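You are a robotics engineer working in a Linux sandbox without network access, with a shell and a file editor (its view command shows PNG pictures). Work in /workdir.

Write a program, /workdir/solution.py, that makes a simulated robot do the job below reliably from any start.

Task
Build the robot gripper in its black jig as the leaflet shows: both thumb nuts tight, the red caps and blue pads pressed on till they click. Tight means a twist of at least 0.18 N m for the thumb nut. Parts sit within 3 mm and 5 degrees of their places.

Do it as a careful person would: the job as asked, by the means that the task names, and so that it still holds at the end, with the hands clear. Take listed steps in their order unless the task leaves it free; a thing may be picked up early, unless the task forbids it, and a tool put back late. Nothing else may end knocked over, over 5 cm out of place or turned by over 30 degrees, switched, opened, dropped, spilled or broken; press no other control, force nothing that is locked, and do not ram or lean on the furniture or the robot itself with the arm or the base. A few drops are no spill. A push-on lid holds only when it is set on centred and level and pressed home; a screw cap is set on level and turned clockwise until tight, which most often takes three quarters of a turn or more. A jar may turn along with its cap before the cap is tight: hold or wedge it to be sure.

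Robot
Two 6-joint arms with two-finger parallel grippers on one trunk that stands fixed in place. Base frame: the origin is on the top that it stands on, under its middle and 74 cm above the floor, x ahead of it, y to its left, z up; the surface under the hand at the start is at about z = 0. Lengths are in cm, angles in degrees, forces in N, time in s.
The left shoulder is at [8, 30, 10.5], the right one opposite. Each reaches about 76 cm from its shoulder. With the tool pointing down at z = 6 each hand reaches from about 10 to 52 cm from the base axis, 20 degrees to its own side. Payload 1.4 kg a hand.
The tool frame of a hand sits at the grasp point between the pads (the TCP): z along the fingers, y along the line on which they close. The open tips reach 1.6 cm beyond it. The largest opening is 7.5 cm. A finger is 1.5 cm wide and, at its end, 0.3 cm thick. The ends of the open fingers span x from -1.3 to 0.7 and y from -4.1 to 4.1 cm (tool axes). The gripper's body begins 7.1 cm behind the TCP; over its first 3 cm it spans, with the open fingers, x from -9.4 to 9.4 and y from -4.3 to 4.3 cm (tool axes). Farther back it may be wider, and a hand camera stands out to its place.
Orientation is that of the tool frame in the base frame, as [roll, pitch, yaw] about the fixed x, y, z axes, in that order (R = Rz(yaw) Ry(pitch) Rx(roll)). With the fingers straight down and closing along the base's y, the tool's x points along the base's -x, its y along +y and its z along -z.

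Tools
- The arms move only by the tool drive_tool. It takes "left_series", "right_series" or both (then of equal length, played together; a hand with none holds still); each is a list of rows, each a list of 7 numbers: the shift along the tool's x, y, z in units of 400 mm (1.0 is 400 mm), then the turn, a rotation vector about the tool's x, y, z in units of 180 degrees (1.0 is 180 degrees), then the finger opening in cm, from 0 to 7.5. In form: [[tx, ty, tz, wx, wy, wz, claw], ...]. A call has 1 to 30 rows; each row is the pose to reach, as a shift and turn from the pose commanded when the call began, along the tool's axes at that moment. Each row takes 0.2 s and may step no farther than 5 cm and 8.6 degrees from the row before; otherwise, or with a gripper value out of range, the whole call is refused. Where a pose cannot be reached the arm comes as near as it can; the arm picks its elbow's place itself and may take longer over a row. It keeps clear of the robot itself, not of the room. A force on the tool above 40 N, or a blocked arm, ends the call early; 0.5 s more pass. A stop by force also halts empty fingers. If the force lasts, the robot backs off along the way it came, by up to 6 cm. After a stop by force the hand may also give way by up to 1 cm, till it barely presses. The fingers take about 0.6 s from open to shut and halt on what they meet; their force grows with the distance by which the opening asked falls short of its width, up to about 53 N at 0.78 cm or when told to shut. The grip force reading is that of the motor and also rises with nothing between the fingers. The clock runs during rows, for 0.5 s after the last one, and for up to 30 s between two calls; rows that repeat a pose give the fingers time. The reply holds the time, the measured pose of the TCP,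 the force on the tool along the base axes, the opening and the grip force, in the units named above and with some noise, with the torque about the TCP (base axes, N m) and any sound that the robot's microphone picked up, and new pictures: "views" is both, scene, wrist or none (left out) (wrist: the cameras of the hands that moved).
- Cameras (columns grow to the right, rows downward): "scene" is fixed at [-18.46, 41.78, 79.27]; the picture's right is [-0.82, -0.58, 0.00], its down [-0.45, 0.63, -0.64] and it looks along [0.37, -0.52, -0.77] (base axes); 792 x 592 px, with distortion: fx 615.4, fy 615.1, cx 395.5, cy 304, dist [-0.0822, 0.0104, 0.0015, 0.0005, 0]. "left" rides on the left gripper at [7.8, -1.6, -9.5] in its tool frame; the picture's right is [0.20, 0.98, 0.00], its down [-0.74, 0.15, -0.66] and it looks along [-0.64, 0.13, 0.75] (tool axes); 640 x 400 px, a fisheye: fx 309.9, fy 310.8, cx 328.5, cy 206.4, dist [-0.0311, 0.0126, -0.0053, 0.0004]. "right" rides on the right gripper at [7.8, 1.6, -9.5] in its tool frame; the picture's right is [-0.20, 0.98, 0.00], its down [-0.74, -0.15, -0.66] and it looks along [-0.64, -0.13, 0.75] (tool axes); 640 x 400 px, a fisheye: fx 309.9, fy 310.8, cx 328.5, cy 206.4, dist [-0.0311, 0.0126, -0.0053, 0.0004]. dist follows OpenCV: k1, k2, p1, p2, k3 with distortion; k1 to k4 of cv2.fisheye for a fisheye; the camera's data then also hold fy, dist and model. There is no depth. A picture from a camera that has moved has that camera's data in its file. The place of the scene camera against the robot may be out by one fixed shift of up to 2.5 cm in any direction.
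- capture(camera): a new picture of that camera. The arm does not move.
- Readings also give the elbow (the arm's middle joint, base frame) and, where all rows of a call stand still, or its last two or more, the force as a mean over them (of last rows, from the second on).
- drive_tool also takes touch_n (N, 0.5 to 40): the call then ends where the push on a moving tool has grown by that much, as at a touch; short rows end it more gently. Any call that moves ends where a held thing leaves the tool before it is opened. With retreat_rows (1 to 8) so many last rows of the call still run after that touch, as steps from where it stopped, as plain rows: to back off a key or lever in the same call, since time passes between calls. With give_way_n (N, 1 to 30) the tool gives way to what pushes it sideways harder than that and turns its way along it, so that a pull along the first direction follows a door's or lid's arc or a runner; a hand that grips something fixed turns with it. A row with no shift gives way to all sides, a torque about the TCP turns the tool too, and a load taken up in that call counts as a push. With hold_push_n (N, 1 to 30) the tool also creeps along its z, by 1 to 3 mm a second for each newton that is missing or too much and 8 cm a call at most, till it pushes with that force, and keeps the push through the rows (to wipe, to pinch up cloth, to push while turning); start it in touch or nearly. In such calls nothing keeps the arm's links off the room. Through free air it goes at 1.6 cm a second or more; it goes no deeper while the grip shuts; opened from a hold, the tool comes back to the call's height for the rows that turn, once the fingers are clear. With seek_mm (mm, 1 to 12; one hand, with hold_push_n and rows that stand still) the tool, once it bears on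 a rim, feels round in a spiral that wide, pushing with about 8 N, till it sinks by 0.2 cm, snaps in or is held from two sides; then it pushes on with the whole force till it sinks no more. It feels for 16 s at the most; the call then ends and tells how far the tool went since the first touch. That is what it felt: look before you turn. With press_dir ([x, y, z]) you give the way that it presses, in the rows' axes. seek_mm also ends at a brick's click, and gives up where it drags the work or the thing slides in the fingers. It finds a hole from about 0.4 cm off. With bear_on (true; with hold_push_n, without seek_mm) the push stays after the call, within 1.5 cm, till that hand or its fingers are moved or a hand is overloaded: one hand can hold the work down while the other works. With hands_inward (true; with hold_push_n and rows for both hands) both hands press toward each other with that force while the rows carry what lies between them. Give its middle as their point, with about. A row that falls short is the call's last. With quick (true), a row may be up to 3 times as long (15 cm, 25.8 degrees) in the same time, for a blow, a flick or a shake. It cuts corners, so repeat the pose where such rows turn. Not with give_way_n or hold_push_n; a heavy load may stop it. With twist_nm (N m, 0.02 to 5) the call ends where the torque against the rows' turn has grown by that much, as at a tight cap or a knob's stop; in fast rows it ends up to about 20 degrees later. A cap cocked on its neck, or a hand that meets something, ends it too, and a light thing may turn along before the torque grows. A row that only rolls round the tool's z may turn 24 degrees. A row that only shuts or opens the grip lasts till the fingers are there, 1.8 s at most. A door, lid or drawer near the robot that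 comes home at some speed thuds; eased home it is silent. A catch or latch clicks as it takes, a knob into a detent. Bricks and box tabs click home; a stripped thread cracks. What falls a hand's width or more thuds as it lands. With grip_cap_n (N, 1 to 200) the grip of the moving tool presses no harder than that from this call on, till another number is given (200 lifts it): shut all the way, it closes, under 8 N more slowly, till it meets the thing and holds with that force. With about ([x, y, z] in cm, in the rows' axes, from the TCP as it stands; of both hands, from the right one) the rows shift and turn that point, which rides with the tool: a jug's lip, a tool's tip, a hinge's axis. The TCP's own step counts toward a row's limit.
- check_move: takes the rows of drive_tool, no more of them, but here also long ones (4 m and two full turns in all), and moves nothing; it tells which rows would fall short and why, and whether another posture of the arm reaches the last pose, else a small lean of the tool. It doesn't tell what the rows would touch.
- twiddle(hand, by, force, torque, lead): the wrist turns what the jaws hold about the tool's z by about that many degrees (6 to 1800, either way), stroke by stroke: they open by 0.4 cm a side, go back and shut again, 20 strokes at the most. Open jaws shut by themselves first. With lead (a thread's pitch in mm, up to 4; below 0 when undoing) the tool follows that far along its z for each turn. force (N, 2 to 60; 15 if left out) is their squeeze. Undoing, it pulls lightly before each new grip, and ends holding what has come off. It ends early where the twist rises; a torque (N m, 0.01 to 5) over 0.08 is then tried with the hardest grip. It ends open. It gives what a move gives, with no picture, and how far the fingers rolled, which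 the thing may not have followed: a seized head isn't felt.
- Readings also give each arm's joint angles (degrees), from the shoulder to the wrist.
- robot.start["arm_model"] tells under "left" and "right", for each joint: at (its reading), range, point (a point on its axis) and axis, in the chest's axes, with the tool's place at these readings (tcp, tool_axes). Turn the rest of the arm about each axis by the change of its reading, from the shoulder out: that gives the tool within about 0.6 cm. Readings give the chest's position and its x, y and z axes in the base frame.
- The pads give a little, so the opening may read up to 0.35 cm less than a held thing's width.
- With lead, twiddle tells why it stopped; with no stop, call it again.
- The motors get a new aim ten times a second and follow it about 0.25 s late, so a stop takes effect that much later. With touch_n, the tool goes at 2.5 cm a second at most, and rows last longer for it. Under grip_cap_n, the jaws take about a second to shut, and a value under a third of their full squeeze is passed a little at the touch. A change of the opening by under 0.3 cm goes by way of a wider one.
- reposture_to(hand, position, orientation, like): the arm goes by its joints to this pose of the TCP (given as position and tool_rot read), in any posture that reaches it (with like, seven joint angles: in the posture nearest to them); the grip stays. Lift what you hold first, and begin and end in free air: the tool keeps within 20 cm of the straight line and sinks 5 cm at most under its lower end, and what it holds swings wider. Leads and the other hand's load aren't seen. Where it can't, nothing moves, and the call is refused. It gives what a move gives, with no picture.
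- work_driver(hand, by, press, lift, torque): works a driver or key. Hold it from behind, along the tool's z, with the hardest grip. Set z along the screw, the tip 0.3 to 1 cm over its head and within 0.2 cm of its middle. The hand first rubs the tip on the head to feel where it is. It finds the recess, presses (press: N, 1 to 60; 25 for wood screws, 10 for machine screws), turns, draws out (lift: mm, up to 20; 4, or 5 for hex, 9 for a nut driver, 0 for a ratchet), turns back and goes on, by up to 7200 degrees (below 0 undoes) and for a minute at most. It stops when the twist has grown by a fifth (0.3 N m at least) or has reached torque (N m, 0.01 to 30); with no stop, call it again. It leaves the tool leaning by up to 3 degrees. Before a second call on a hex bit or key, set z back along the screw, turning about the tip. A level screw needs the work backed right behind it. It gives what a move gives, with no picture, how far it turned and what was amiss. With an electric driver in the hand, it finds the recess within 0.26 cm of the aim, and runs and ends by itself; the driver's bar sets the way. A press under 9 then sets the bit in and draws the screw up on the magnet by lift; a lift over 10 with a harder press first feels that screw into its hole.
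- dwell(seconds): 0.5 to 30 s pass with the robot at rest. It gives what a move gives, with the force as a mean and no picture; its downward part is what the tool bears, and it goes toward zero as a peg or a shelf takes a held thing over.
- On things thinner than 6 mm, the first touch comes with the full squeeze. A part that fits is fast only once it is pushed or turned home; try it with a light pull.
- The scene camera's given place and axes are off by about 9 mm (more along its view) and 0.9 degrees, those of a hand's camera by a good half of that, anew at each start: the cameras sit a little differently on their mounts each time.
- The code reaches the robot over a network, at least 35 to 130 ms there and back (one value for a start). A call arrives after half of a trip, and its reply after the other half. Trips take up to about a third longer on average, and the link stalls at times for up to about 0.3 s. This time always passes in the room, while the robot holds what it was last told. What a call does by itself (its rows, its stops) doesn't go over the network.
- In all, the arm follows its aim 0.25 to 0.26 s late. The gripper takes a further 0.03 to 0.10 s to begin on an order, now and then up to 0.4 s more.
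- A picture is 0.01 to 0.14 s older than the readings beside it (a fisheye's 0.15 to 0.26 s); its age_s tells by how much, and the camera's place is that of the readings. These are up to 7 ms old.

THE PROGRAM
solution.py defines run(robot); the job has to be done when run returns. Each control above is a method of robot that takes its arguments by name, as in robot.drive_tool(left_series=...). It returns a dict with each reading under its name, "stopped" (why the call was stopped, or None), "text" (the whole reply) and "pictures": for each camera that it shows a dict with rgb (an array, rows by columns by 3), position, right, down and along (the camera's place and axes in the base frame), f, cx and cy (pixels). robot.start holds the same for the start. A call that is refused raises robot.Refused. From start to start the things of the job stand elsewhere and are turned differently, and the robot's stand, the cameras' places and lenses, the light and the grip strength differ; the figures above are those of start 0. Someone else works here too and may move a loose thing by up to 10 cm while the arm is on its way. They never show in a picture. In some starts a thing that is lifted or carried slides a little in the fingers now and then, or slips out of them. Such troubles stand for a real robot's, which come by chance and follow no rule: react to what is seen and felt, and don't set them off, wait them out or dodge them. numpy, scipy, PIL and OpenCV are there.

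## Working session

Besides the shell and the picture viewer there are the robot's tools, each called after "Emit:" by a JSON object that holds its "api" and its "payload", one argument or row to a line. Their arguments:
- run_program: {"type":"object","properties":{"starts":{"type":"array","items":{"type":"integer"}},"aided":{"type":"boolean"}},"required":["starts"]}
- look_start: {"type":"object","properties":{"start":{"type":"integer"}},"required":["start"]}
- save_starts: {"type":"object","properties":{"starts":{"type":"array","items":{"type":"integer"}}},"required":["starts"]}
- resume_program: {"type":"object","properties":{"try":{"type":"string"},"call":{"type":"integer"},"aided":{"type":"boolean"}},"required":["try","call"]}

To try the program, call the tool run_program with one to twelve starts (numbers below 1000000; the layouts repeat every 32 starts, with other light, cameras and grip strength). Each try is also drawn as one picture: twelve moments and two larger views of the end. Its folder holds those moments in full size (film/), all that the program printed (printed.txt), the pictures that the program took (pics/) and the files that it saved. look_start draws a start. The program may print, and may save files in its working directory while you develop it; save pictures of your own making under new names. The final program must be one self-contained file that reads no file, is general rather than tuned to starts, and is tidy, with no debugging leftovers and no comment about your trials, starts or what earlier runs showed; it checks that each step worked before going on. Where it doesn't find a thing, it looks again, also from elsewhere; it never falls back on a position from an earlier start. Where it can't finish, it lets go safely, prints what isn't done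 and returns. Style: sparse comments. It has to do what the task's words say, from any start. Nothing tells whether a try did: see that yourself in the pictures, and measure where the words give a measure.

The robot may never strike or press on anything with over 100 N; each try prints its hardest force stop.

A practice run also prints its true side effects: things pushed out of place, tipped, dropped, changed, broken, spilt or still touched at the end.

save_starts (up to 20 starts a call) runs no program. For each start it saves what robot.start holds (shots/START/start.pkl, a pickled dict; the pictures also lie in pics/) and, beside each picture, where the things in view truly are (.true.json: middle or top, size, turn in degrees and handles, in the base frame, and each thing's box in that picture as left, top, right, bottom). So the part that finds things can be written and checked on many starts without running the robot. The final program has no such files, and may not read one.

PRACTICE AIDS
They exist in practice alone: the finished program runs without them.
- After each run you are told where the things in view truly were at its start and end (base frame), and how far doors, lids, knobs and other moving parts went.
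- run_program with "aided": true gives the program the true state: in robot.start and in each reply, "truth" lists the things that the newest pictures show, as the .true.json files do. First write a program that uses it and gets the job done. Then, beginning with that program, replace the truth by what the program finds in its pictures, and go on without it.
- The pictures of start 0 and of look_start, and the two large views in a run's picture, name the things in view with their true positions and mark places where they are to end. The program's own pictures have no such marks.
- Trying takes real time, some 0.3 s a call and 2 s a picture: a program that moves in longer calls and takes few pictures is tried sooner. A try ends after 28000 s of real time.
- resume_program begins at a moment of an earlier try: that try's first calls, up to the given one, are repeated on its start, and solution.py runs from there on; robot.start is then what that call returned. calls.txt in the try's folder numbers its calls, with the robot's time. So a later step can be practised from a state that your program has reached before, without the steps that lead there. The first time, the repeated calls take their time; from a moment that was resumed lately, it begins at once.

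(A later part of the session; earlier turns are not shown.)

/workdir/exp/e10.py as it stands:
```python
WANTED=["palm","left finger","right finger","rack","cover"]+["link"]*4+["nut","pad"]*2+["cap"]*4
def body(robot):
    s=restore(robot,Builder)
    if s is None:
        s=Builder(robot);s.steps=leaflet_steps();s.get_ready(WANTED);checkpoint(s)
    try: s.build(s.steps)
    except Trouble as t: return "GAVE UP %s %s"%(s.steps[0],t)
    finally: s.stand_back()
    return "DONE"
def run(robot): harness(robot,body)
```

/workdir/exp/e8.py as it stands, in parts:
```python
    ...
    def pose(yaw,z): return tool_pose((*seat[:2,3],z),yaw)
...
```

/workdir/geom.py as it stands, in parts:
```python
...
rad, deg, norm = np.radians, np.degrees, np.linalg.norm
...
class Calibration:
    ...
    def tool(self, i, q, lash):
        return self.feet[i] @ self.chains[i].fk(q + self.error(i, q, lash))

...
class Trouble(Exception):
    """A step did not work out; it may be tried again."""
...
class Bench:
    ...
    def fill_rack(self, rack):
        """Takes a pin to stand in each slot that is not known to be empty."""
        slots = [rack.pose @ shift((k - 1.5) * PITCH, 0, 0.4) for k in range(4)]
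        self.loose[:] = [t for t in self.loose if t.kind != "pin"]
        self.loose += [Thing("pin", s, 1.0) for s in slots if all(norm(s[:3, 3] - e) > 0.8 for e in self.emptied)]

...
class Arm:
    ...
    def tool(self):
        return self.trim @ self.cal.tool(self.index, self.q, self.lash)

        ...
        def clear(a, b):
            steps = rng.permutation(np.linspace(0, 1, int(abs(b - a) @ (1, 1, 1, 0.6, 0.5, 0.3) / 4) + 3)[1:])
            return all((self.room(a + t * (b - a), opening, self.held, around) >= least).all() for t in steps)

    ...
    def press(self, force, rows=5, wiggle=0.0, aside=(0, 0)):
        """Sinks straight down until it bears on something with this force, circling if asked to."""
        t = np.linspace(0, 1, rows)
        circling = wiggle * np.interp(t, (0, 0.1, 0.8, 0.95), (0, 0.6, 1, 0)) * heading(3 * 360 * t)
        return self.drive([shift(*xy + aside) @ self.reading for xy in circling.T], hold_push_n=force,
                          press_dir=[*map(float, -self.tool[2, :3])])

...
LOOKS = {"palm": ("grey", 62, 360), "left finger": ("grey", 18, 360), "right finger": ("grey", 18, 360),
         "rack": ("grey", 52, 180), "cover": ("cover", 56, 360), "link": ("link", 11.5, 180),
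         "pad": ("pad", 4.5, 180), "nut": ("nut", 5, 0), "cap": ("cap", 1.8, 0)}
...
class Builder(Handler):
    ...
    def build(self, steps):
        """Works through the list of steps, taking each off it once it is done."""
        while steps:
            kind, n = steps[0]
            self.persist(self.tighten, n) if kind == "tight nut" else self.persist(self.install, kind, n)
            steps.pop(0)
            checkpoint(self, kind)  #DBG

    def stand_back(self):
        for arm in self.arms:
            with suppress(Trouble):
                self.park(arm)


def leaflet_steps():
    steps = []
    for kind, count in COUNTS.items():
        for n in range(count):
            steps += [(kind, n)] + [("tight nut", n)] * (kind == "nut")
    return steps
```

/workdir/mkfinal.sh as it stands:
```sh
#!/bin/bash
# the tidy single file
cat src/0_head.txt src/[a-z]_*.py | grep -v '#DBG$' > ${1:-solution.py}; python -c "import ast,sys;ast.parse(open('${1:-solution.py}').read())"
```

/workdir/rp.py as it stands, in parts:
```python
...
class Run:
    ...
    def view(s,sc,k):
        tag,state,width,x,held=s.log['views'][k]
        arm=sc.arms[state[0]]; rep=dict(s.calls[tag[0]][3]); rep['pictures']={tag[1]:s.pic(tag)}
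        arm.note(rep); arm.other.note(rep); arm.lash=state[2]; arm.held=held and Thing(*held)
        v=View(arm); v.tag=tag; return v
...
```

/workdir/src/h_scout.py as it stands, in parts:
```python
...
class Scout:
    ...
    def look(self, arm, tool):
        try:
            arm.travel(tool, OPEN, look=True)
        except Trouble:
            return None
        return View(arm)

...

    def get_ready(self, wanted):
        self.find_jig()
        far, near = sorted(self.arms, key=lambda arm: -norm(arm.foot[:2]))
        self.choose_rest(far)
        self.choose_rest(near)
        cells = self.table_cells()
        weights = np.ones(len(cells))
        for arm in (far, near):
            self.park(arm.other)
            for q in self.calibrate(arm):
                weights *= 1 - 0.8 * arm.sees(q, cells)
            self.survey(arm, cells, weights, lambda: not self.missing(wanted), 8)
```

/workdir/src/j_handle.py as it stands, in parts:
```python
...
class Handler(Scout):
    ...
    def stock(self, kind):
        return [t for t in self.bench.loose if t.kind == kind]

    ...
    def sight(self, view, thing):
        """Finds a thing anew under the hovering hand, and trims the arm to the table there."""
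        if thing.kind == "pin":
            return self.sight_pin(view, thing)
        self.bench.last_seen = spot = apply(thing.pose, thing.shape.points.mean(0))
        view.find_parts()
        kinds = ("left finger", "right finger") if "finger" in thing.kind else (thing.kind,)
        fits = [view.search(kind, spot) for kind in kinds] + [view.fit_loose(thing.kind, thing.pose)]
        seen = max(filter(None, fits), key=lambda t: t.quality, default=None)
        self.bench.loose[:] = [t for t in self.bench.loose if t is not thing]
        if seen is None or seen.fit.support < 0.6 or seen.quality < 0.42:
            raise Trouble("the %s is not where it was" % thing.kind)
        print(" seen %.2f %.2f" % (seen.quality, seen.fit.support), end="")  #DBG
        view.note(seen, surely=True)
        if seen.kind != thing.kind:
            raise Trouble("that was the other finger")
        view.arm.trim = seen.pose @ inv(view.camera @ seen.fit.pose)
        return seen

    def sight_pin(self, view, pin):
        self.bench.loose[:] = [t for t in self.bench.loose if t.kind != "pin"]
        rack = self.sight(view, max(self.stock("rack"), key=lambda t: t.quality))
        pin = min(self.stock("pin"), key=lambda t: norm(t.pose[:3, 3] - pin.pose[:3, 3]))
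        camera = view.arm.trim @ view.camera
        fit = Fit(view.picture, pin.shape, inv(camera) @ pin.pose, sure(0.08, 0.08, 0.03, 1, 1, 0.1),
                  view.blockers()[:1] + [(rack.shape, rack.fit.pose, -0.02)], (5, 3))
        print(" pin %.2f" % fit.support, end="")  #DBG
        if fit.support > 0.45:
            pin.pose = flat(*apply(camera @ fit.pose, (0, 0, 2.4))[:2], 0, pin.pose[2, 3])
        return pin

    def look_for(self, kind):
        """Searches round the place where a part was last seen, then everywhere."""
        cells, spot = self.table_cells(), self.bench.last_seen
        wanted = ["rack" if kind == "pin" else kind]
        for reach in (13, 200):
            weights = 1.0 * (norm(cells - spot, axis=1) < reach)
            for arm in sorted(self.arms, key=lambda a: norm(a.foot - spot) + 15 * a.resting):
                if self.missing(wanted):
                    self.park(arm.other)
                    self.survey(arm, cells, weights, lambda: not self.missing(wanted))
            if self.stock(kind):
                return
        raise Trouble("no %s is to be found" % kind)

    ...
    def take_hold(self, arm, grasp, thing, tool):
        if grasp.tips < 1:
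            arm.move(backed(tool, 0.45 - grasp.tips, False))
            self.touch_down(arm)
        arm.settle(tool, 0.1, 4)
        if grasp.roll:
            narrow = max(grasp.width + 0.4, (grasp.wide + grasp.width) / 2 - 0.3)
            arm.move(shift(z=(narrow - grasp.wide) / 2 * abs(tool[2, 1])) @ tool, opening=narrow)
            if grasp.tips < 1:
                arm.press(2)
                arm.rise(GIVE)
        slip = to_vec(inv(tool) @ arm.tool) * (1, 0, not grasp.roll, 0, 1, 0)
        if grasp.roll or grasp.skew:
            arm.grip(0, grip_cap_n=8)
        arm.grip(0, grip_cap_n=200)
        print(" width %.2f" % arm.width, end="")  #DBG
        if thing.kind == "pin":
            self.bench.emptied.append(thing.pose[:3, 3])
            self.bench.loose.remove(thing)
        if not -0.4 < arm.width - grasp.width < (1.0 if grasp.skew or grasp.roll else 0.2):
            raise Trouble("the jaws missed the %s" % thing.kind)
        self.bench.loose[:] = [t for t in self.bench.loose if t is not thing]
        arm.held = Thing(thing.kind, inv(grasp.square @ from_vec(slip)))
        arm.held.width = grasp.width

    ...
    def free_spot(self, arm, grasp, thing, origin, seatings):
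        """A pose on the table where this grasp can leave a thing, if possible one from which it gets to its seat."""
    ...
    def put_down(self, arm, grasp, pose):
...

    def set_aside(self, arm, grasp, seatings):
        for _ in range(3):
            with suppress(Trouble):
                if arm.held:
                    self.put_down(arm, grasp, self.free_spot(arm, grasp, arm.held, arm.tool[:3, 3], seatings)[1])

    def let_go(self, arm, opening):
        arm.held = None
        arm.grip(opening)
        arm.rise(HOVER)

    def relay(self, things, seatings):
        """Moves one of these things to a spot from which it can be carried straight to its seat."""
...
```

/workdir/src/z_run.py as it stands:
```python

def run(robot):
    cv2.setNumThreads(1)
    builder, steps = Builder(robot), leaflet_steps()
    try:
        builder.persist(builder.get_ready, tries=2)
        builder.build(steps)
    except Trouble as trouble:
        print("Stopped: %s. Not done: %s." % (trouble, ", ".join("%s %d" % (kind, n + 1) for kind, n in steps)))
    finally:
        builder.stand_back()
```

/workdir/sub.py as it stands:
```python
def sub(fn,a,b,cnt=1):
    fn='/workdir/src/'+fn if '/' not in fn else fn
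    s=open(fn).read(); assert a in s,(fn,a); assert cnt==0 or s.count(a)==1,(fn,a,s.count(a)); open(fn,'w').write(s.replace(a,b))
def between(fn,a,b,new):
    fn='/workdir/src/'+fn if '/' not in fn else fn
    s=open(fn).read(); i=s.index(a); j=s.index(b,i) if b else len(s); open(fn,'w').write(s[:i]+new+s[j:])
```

Emit:
{"api": "run_program", "payload": {
  "starts": [13,3,9,23]
}}

```text
start 13: the program ran to its end; ended at 657 s after 374 calls; force stops 0; side effects: none; picture: runs/019_start13/film.png
truly, at the start (base frame, cm): gripper palm middle [18.4, 1.5, 2.1], turned -168.0 degrees; left gripper finger middle [22.4, 12.9, 1.7], turned -80.0 degrees; right gripper finger middle [36.5, 5.0, 1.7], turned 149.0 degrees; pivot pin middle [38.7, -28.3, 2.1], turned -99.0 degrees; finger link middle [20.3, -18.6, 0.5], turned 21.0 degrees; pivot pin middle [38.1, -31.9, 2.1], turned -99.0 degrees; finger link middle [29.2, -42.3, 0.5], turned 161.0 degrees; pivot pin middle [37.5, -35.4, 2.1], turned -99.0 degrees; finger link middle [44.2, -43.5, 0.5], turned -15.0 degrees; pivot pin middle [37.0, -39.0, 2.1], turned -99.0 degrees; finger link middle [49.3, -16.1, 0.5], turned 14.0 degrees; palm cover middle [54.1, 16.4, 0.4], turned 34.0 degrees; thumb nut middle [36.8, 30.2, 0.8], turned 117.0 degrees; finger pad middle [44.0, -25.0, 1.0], turned 82.0 degrees; pin cap middle [44.8, -13.4, 0.7], turned -168.0 degrees; pin cap middle [24.5, -47.7, 0.7], turned 1.0 degrees
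truly, at the end (base frame, cm): gripper palm middle [18.4, 1.5, 2.1], turned -168.0 degrees; left gripper finger middle [21.3, 11.9, 1.7], turned 132.0 degrees; right gripper finger middle [36.4, 6.0, 1.7], turned 59.0 degrees; pivot pin middle [38.7, -28.3, 2.1], turned -99.0 degrees; finger link middle [20.3, -18.6, 0.5], turned 21.0 degrees; pivot pin middle [38.1, -31.9, 2.1], turned -99.0 degrees; finger link middle [30.6, -42.3, 0.5], turned -167.0 degrees; pivot pin middle [37.5, -35.4, 2.1], turned -99.0 degrees; finger link middle [45.2, -48.1, 0.5], turned 166.0 degrees; pivot pin middle [37.0, -39.0, 2.1], turned -99.0 degrees; finger link middle [49.3, -16.1, 0.5], turned 14.0 degrees; palm cover middle [54.1, 16.4, 0.4], turned 34.0 degrees; thumb nut middle [36.8, 30.2, 0.8], turned 117.0 degrees; finger pad middle [45.4, -30.2, 1.0], turned 126.0 degrees; pin cap middle [45.2, 0.0, 0.7], turned -100.0 degrees; pin cap middle [24.4, -48.4, 0.7], turned 28.0 degrees
[0, 1, 1, 1, 1, 1, 1, 1, 1, 1, 1, 1, 1, 1, 1] mem 172 calls 374 cpu 54 real 524 sim 657.1

start 3: the program ran to its end; ended at 599 s after 327 calls; force stops 0; side effects: none; picture: runs/019_start3/film.png
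truly, at the start (base frame, cm): gripper palm middle [22.5, 42.0, 2.1], turned 29.0 degrees; left gripper finger middle [44.8, 40.9, 1.7], turned -169.0 degrees; right gripper finger middle [18.6, 20.8, 1.7], turned -88.0 degrees; pivot pin middle [35.8, -7.6, 2.1], turned -69.0 degrees; finger link middle [12.2, -16.4, 0.5], turned -64.0 degrees; pivot pin middle [37.1, -11.0, 2.1], turned -69.0 degrees; finger link middle [46.1, 5.3, 0.5], turned 11.0 degrees; pivot pin middle [38.3, -14.3, 2.1], turned -69.0 degrees; finger link middle [13.1, -4.9, 0.5], turned 105.0 degrees; pivot pin middle [39.6, -17.7, 2.1], turned -69.0 degrees; finger link middle [31.6, -29.2, 0.5], turned -107.0 degrees; palm cover middle [36.9, 43.1, 0.4], turned -87.0 degrees; thumb nut middle [41.4, 27.1, 0.8], turned 163.0 degrees; finger pad middle [51.4, -14.3, 1.0], turned -76.0 degrees; pin cap middle [49.8, -9.9, 0.7], turned 56.0 degrees; pin cap middle [36.6, 20.6, 0.7], turned 1.0 degrees
truly, at the end (base frame, cm): gripper palm middle [22.5, 42.0, 2.1], turned 29.0 degrees; left gripper finger middle [45.3, 43.8, 1.7], turned -10.0 degrees; right gripper finger middle [18.3, 26.0, 1.7], turned 124.0 degrees; pivot pin middle [35.8, -7.6, 2.1], turned -69.0 degrees; finger link middle [18.5, -16.0, 0.5], turned -124.0 degrees; pivot pin middle [37.1, -11.0, 2.1], turned -69.0 degrees; finger link middle [46.1, 5.3, 0.5], turned 11.0 degrees; pivot pin middle [38.3, -14.3, 2.1], turned -69.0 degrees; finger link middle [21.2, -10.1, 0.5], turned 101.0 degrees; pivot pin middle [39.6, -17.7, 2.1], turned -69.0 degrees; finger link middle [30.2, -27.9, 0.5], turned 19.0 degrees; palm cover middle [36.9, 43.1, 0.4], turned -87.0 degrees; thumb nut middle [42.4, 25.8, 0.8],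 turned -167.0 degrees; finger pad middle [45.5, -13.0, 1.0], turned -20.0 degrees; pin cap middle [49.8, -9.9, 0.7], turned 56.0 degrees; pin cap middle [36.4, 19.9, 0.7], turned -42.0 degrees
[1, 1, 1, 1, 0, 1, 1, 1, 1, 1, 1, 1, 1, 1] mem 172 calls 327 cpu 58 real 484 sim 599.4

start 9: the program ran to its end; ended at 629 s after 354 calls; force stops 0; side effects: none; picture: runs/019_start9/film.png
truly, at the start (base frame, cm): gripper palm middle [14.6, -2.1, 2.1], turned -151.0 degrees; left gripper finger middle [49.2, 26.6, 1.7], turned 82.0 degrees; right gripper finger middle [40.5, 13.8, 1.7], turned -107.0 degrees; pivot pin middle [34.1, -23.7, 2.1], turned -87.0 degrees; finger link middle [43.0, -29.4, 0.5], turned -70.0 degrees; pivot pin middle [34.3, -27.3, 2.1], turned -87.0 degrees; finger link middle [24.6, -20.2, 0.5], turned 170.0 degrees; pivot pin middle [34.6, -30.9, 2.1], turned -87.0 degrees; finger link middle [37.6, -18.4, 0.5], turned 74.0 degrees; pivot pin middle [34.8, -34.5, 2.1], turned -87.0 degrees; finger link middle [23.0, -37.2, 0.5], turned 76.0 degrees; palm cover middle [10.2, 12.8, 0.4], turned -77.0 degrees; thumb nut middle [43.5, 33.1, 0.8], turned 37.0 degrees; finger pad middle [19.2, -14.1, 1.0], turned -154.0 degrees; pin cap middle [20.2, 9.3, 0.7], turned 152.0 degrees; pin cap middle [51.2, -43.3, 0.7], turned -154.0 degrees
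truly, at the end (base frame, cm): gripper palm middle [14.6, -2.1, 2.1], turned -151.0 degrees; left gripper finger middle [45.2, 25.0, 1.7], turned 117.0 degrees; right gripper finger middle [42.7, 12.5, 1.7], turned -106.0 degrees; pivot pin middle [34.1, -23.7, 2.1], turned -87.0 degrees; finger link middle [43.0, -29.4, 0.5], turned -70.0 degrees; pivot pin middle [34.3, -27.3, 2.1], turned -87.0 degrees; finger link middle [21.4, -22.9, 0.5], turned 164.0 degrees; pivot pin middle [34.6, -30.9, 2.1], turned -87.0 degrees; finger link middle [37.6, -18.4, 0.5], turned 74.0 degrees; pivot pin middle [34.8, -34.5, 2.1], turned -87.0 degrees; finger link middle [24.4, -38.0, 0.5], turned 60.0 degrees; palm cover middle [10.2, 12.8, 0.4], turned -77.0 degrees; thumb nut middle [43.5, 33.1, 0.8], turned 37.0 degrees; finger pad middle [18.1, -14.2, 1.0], turned -41.0 degrees; pin cap middle [20.2, 9.3, 0.7], turned 152.0 degrees; pin cap middle [51.2, -43.3, 0.7], turned -154.0 degrees
[1, 0, 1, 1, 1, 1, 1, 1, 1, 1, 1, 1, 1, 1] mem 172 calls 354 cpu 68 real 512 sim 629.3

start 23: the program ran to its end; ended at 657 s after 370 calls; force stops 0; side effects: none; picture: runs/019_start23/film.png
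truly, at the start (base frame, cm): gripper palm middle [22.8, 31.5, 2.1], turned -31.0 degrees; left gripper finger middle [35.9, 26.2, 1.7], turned 153.0 degrees; right gripper finger middle [17.1, 15.2, 1.7], turned 47.0 degrees; pivot pin middle [34.4, -13.1, 2.1], turned -102.0 degrees; finger link middle [28.5, -31.4, 0.5], turned 29.0 degrees; pivot pin middle [33.7, -16.6, 2.1], turned -102.0 degrees; finger link middle [16.5, 4.0, 0.5], turned 128.0 degrees; pivot pin middle [32.9, -20.1, 2.1], turned -102.0 degrees; finger link middle [26.7, -10.4, 0.5], turned -14.0 degrees; pivot pin middle [32.2, -23.7, 2.1], turned -102.0 degrees; finger link middle [54.4, -22.8, 0.5], turned 162.0 degrees; palm cover middle [35.5, 45.1, 0.4], turned 138.0 degrees; thumb nut middle [46.0, 14.5, 0.8], turned 43.0 degrees; finger pad middle [14.3, -3.2, 1.0], turned 8.0 degrees; pin cap middle [42.4, -7.8, 0.7], turned -90.0 degrees; pin cap middle [41.1, -13.5, 0.7], turned -135.0 degrees
truly, at the end (base frame, cm): gripper palm middle [22.8, 31.5, 2.1], turned -31.0 degrees; left gripper finger middle [33.1, 26.1, 1.7], turned -43.0 degrees; right gripper finger middle [21.1, 43.9, 1.7], turned 160.0 degrees; pivot pin middle [34.4, -13.1, 2.1], turned -102.0 degrees; finger link middle [27.2, -30.9, 0.5], turned 102.0 degrees; pivot pin middle [33.7, -16.6, 2.1], turned -102.0 degrees; finger link middle [18.6, 7.6, 0.5], turned -179.0 degrees; pivot pin middle [32.9, -20.1, 2.1], turned -102.0 degrees; finger link middle [26.7, -10.4, 0.5], turned -14.0 degrees; pivot pin middle [32.2, -23.7, 2.1], turned -102.0 degrees; finger link middle [45.4, -22.2, 0.5], turned 29.0 degrees; palm cover middle [35.5, 45.1, 0.4], turned 138.0 degrees; thumb nut middle [44.9,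 19.6, 0.8], turned 23.0 degrees; finger pad middle [18.3, -4.1, 1.0], turned -125.0 degrees; pin cap middle [42.4, -7.1, 0.7], turned -75.0 degrees; pin cap middle [42.1, -13.1, 0.7], turned -123.0 degrees
[1, 1, 1, 1, 1, 1, 1, 1, 1, 1, 1, 1, 1, 1] mem 172 calls 370 cpu 53 real 521 sim 657.0
```

```bash
cd /workdir; for s in 13 3 9 23; do echo == $s; cat runs/019_start$s/dbg.txt | tr -d '\n' | sed 's/\(cap\|link\|nut\|pad\|left finger\|right finger\) \(left\|right\) p/\n&/g' | sed 's/  */ /g; s/\[ /[/g; s/seen [0-9.]* [0-9.]*//; s/put down \[[^]]*\]//' | cut -c1-170; echo; done
```

```text
== 13
 @30
cap right p15 r20 s0 w1.5 [26. 28.]  TROUBLE there is no room for the hand
cap right p-15 r-20 s0 w1.5 [25. -19.]  touch 0.03 width 1.46  held 0.57 0.78 [-0.07 0.27 -4.22]
link right p37 r10 s0 w1.6 [28. -4.]  touch -0.06 width 1.51  held 0.71 0.72 [0.01 -0.18 -0.74]
nut left p0 r10 s0 w2.5 [-32. -2.]  touch -0.02 width 2.48  held 0.77 0.78 [-0.01 0.1 0.17]
pad right p0 r20 s33 w1.5 [16. -11.]  touch -0.06 width 1.43  held 0.80 0.82 [0.34 0.09 -0.2 ]
cap right p37 r20 s0 w1.5 [34. -9.]  touch -0.03 width 1.40  held 0.75 0.80 [0.27 0.1 -0.11]
link right p8 r-10 s-18 w1.6 [30. 11.]  touch -0.03 width 1.51  held 0.65 0.72 [0.39 -0.02 -2.59]
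left finger left p-15 r-10 s18 w1.6 [-27. -11.]  touch 0.07 width 1.54  held 0.61 0.63 [-0.13 0.18 -1.61]
cap right p-8 r-20 s0 w1.5 [25. -15.]  touch -0.00 width 1.40  held 0.84 0.84 [-0.13 -0.09 0.08]
link right p37 r10 s33 w1.6 [31. 12.]  touch -0.10 width 1.51  held 0.75 0.75 [-0.07 -0.04 -0.19]
pad right p15 r-20 s-33 w1.5 [11. 11.]  touch -0.06 width 1.43  held 0.82 0.82 [0.25 0.02 -0.65]
nut left p-8 r10 s0 w2.5 [-32. -3.]  touch -0.01 width 2.51  held 0.69 0.73 [0.02 0.12 -0.04]
right finger left p0 r-10 s0 w1.6 [-19. 3.]  touch 0.01 width 1.54  held 0.72 0.71 [-0.03 0.07 -0.39]
link right p22 r10 s18 w1.6 [34. 12.]  touch -0.06 width 1.51  held 0.76 0.76 [-0.06 0.01 0.28]
cap right p37 r-20 s0 w1.5 [-1. 12.]  touch -0.05 width 1.43  held 0.09 0.75 [0.2 0.61 -4.47]RESULT [0, 1, 1, 1, 1, 1, 1, 1, 1, 1, 1, 1, 1, 1, 1]

== 3
 @32
cap left p-15 r-10 s0 w1.5 [-14. 3.]  touch 0.04 width 1.44  held 0.83 0.84 [0.01 0.03 -0.11]
link right p-15 r-10 s-18 w1.6 [11. -20.]  touch 0.04 width 1.52  held 0.77 0.77 [0.08 0.08 0.58]
nut left p22 r10 s0 w2.5 [-21. 8.]  touch 0.05 width 2.50  held 0.56 0.58 [0.21 0.08 -0.27]
pad right p30 r20 s-18 w1.5 [20. 18.]  touch -0.04 width 1.44  held 0.68 0.85 [0.1 -0.1 -4.38]
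cap right p-22 r10 s0 w1.5 [16. 16.]  TROUBLE there is no room for the hand
link right p0 r0 s33 w1.6 [35. -2.]  touch -0.03 width 1.52  held 0.72 0.73 [0.2 0.01 -0.73]
left finger left p15 r10 s18 w1.6 [-35. 12.]  touch -0.00 width 1.56  held 0.75 0.75 [0.17 -0.02 0.17]
cap left p15 r-10 s0 w1.5 [-14. 3.]  touch 0.03 width 1.40  held 0.84 0.84 [0.08 0.06 0.08]
link right p-22 r0 s-33 w1.6 [22. -21.]  touch 0.10 width 1.52  held 0.43 0.73 [0.23 0.59 -11.97]
pad right p30 r-10 s18 w1.5 [36. 9.]  touch -0.04 width 1.44  held 0.69 0.84 [0.08 -0.46 -2.98]
nut left p15 r-10 s0 w2.5 [-23. 3.]  touch 0.05 width 2.50  held 0.66 0.68 [0.16 0.09 -0.22]
right finger left p8 r0 s33 w1.6 [-15. -15.]  touch 0.06 width 1.56  held 0.70 0.70 [0.19 0.12 -0.3 ]
link right p-22 r10 s18 w1.6 [34. -3.]  touch 0.08 width 1.52  held 0.74 0.79 [-0.22 -0.13 -0.4 ]
cap left p0 r20 s0 w1.5 [-14. 3.]  touch 0.03 width 1.52  held 0.54 0.83 [-0. 0.48 -7.93]RESULT [1, 1, 1, 1, 0, 1, 1, 1, 1, 1, 1, 1, 1, 1]

== 9
 @29
cap left p15 r-20 s0 w1.5 [-7. 14.]  touch 0.02 width 1.41  held 0.83 0.84 [0.1 0.09 0.09]
link right p-22 r10 s33 w1.6 [16. -9.] TROUBLE the link is not where it was
nut left p8 r-20 s0 w2.5 [-24. -3.]  touch 0.13 width 2.54  held 0.52 0.55 [0.27 0.18 -0.39]
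pad right p37 r10 s-18 w3.0 [10. -14.]  touch -0.11 width 3.06  held 0.43 0.60 [0.51 0.01 -5.56]
cap left p0 r-10 s0 w1.5 [-14. 9.]  touch 0.00 width 1.39  held 0.81 0.82 [-0.08 -0.06 0.04]
link right p-15 r10 s33 w1.6 [20. -13.]  touch 0.17 width 1.49  held 0.24 0.49 [0.4 0.03 -10.59]
left finger left p30 r-20 s0 w0.8 [-31. 16.]  width 0.82  held 0.31 0.71 [0.3 0.33 11.3 ]
cap left p37 r10 s0 w1.5 [-14. 9.]  touch 0.00 width 1.39  held 0.65 0.85 [0.02 -0.06 -6.57]
link right p15 r10 s18 w1.6 [33. -10.]  touch 0.02 width 1.50  held 0.64 0.75 [0.39 -0.14 -0.2 ]
pad right p-22 r20 s-33 w1.5 [27. 20.]  touch 0.11 width 1.41  held 0.80 0.83 [0.23 0.16 -0.45]
nut left p8 r-10 s0 w2.5 [-23. -3.]  touch 0.10 width 2.50  held 0.70 0.68 [0.15 0.08 -0.23]
right finger left p37 r-10 s-18 w1.6 [-18. 7.]  touch -0.04 width 1.54  held 0.72 0.72 [0.18 0.04 0.27]
link right p15 r10 s-18 w1.6 [19. -12.]  touch 0.01 width 1.50  held 0.77 0.77 [0.03 -0.09 -0.85]
cap right p15 r-10 s0 w1.5 [27. -16.]  touch 0.03 width 1.39  held 0.85 0.85 [0.02 0. -0.02]RESULT [1, 0, 1, 1, 1, 1, 1, 1, 1, 1, 1, 1, 1, 1]

== 23
 @29
cap right p30 r10 s0 w1.5 [14. 9.]  touch 0.00 width 1.41  held 0.80 0.84 [0.16 0.02 -0.38]
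link right p-8 r10 s18 w1.6 [37. -5.]  touch 0.05 width 1.54  held 0.73 0.74 [0.05 0.11 0.2 ]
nut left p22 r20 s0 w2.5 [-9. 13.]  touch -0.01 width 2.53  held 0.33 0.47 [0.13 0.51 -8.94]
pad right p-15 r10 s18 w1.5 [9. -19.]  touch 0.07 width 1.44  held 0.84 0.84 [-0.03 -0.1 0.1 ]
cap right p0 r-10 s0 w1.5 [19. 8.]  touch 0.00 width 1.38  held 0.85 0.85 [-0.02 -0.01 0. ]
link right p22 r-10 s18 w1.6 [29. 21.]  touch -0.02 width 1.54  held 0.71 0.70 [0.04 0. 0.35]
left finger left p-22 r20 s-18 w1.6 [-20. 3.]  touch 0.12 width 1.54  held 0.43 0.60 [-0.26 0.91 -2.76]
cap right p22 r20 s0 w1.5 [19. 9.]  touch 0.02 width 1.44  held 0.82 0.83 [0.29 0.14 0.07]
link right p22 r10 s-18 w1.6 [28. 12.]  touch -0.00 width 1.54  held 0.70 0.72 [-0.04 -0.02 0.07]
pad right p0 r10 s-18 w1.5 [10. -15.]  touch -0.04 width 1.44  held 0.84 0.84 [-0.2 -0.11 0.01]
nut left p0 r-20 s0 w2.5 [-27. 22.]  touch -0.03 width 2.53  held 0.57 0.65 [-0.06 0.49 -5.3 ]
right finger left p37 r10 s0 w0.8 [-9. -16.]  width 0.83  held 0.73 0.73 [0.1 -0.16 -0.88]
link left p22 r0 s33 w1.6 [2. -17.]  touch -0.02 width 1.50  held 0.62 0.66 [-0.06 0. -0.56]
cap right p-8 r-10 s0 w1.5 [19. 9.]  touch -0.00 width 1.38  held 0.85 0.85 [0.06 0.03 -0. ]RESULT [1, 1, 1, 1, 1, 1, 1, 1, 1, 1, 1, 1, 1, 1]
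```

```bash
cd /workdir; python - <<'EOF'
from sub import *
between('src/j_handle.py','    def sight_pin(self','        camera = view.arm.trim','''    def sight_pin(self, view, pin):
        self.bench.loose[:] = [t for t in self.bench.loose if t.kind != "pin"]
        if not self.stock("rack"):
            raise Trouble("the rack is not where it was")
        rack = self.sight(view, max(self.stock("rack"), key=lambda t: t.quality))
        pin = min(self.stock("pin"), key=lambda t: norm(t.pose[:3, 3] - pin.pose[:3, 3]), default=pin)
''')
sub('src/j_handle.py','''        wanted = ["rack" if kind == "pin" else kind]
''','''        wanted = ["rack" if kind == "pin" else kind]
        self.bench.emptied.clear()
        for rack in self.stock("rack") * (kind == "pin"):
            self.bench.fill_rack(rack)
''')
sub('src/j_handle.py','''            self.bench.loose.remove(thing)
        if not -0.4''','''            self.bench.loose[:] = [t for t in self.bench.loose if t is not thing]
        if not -0.4''')
between('src/j_handle.py','    def set_aside(self','    def let_go(','''    def set_aside(self, arm, grasp, seatings):
        """Empties the hand: at a free spot if one can be reached, else gently where it is."""
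        for _ in range(4):
            with suppress(Trouble):
                if arm.held:
                    self.put_down(arm, grasp, self.free_spot(arm, grasp, arm.held, arm.tool[:3, 3], seatings)[1])
        if arm.held:
            self.bench.last_seen = arm.tool[:3, 3] * (1, 1, 0)
            arm.press(3, 30)
            self.let_go(arm, grasp.free)

''')
sub('src/h_scout.py','    def get_ready(self, wanted):\n','    def get_ready(self, wanted):\n        """Finds the jig, calibrates both arms and maps the wanted parts."""\n')
open('src/z_run.py','w').write('''

def run(robot):
    cv2.setNumThreads(1)
    builder, steps = Builder(robot), leaflet_steps()
    try:
        builder.get_ready(["rack"] + [kind for kind, _ in steps if kind in LOOKS])
        builder.build(steps)
    except Trouble as trouble:
        print("Stopped: %s. Not done: %s." % (trouble, ", ".join("%s %d" % (kind, n + 1) for kind, n in steps)))
    builder.stand_back()
''')
open('src/0_head.txt','w').write('''"""Builds the gripper kit in its jig, in the leaflet's order.

Parts are found by fitting their outlines to the hand cameras' pictures. The arms are calibrated on
the jig, and every pick and every insertion is aimed anew from a close look.
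"""
''')
EOF
./mkfinal.sh final.py; wc final.py; python -m pyflakes final.py 2>&1 | head; ./mk.sh exp/e10.py; cp -r src src_bak3
```

```text
 1958 12090 95991 final.py
python3.13: No module named pyflakes
```

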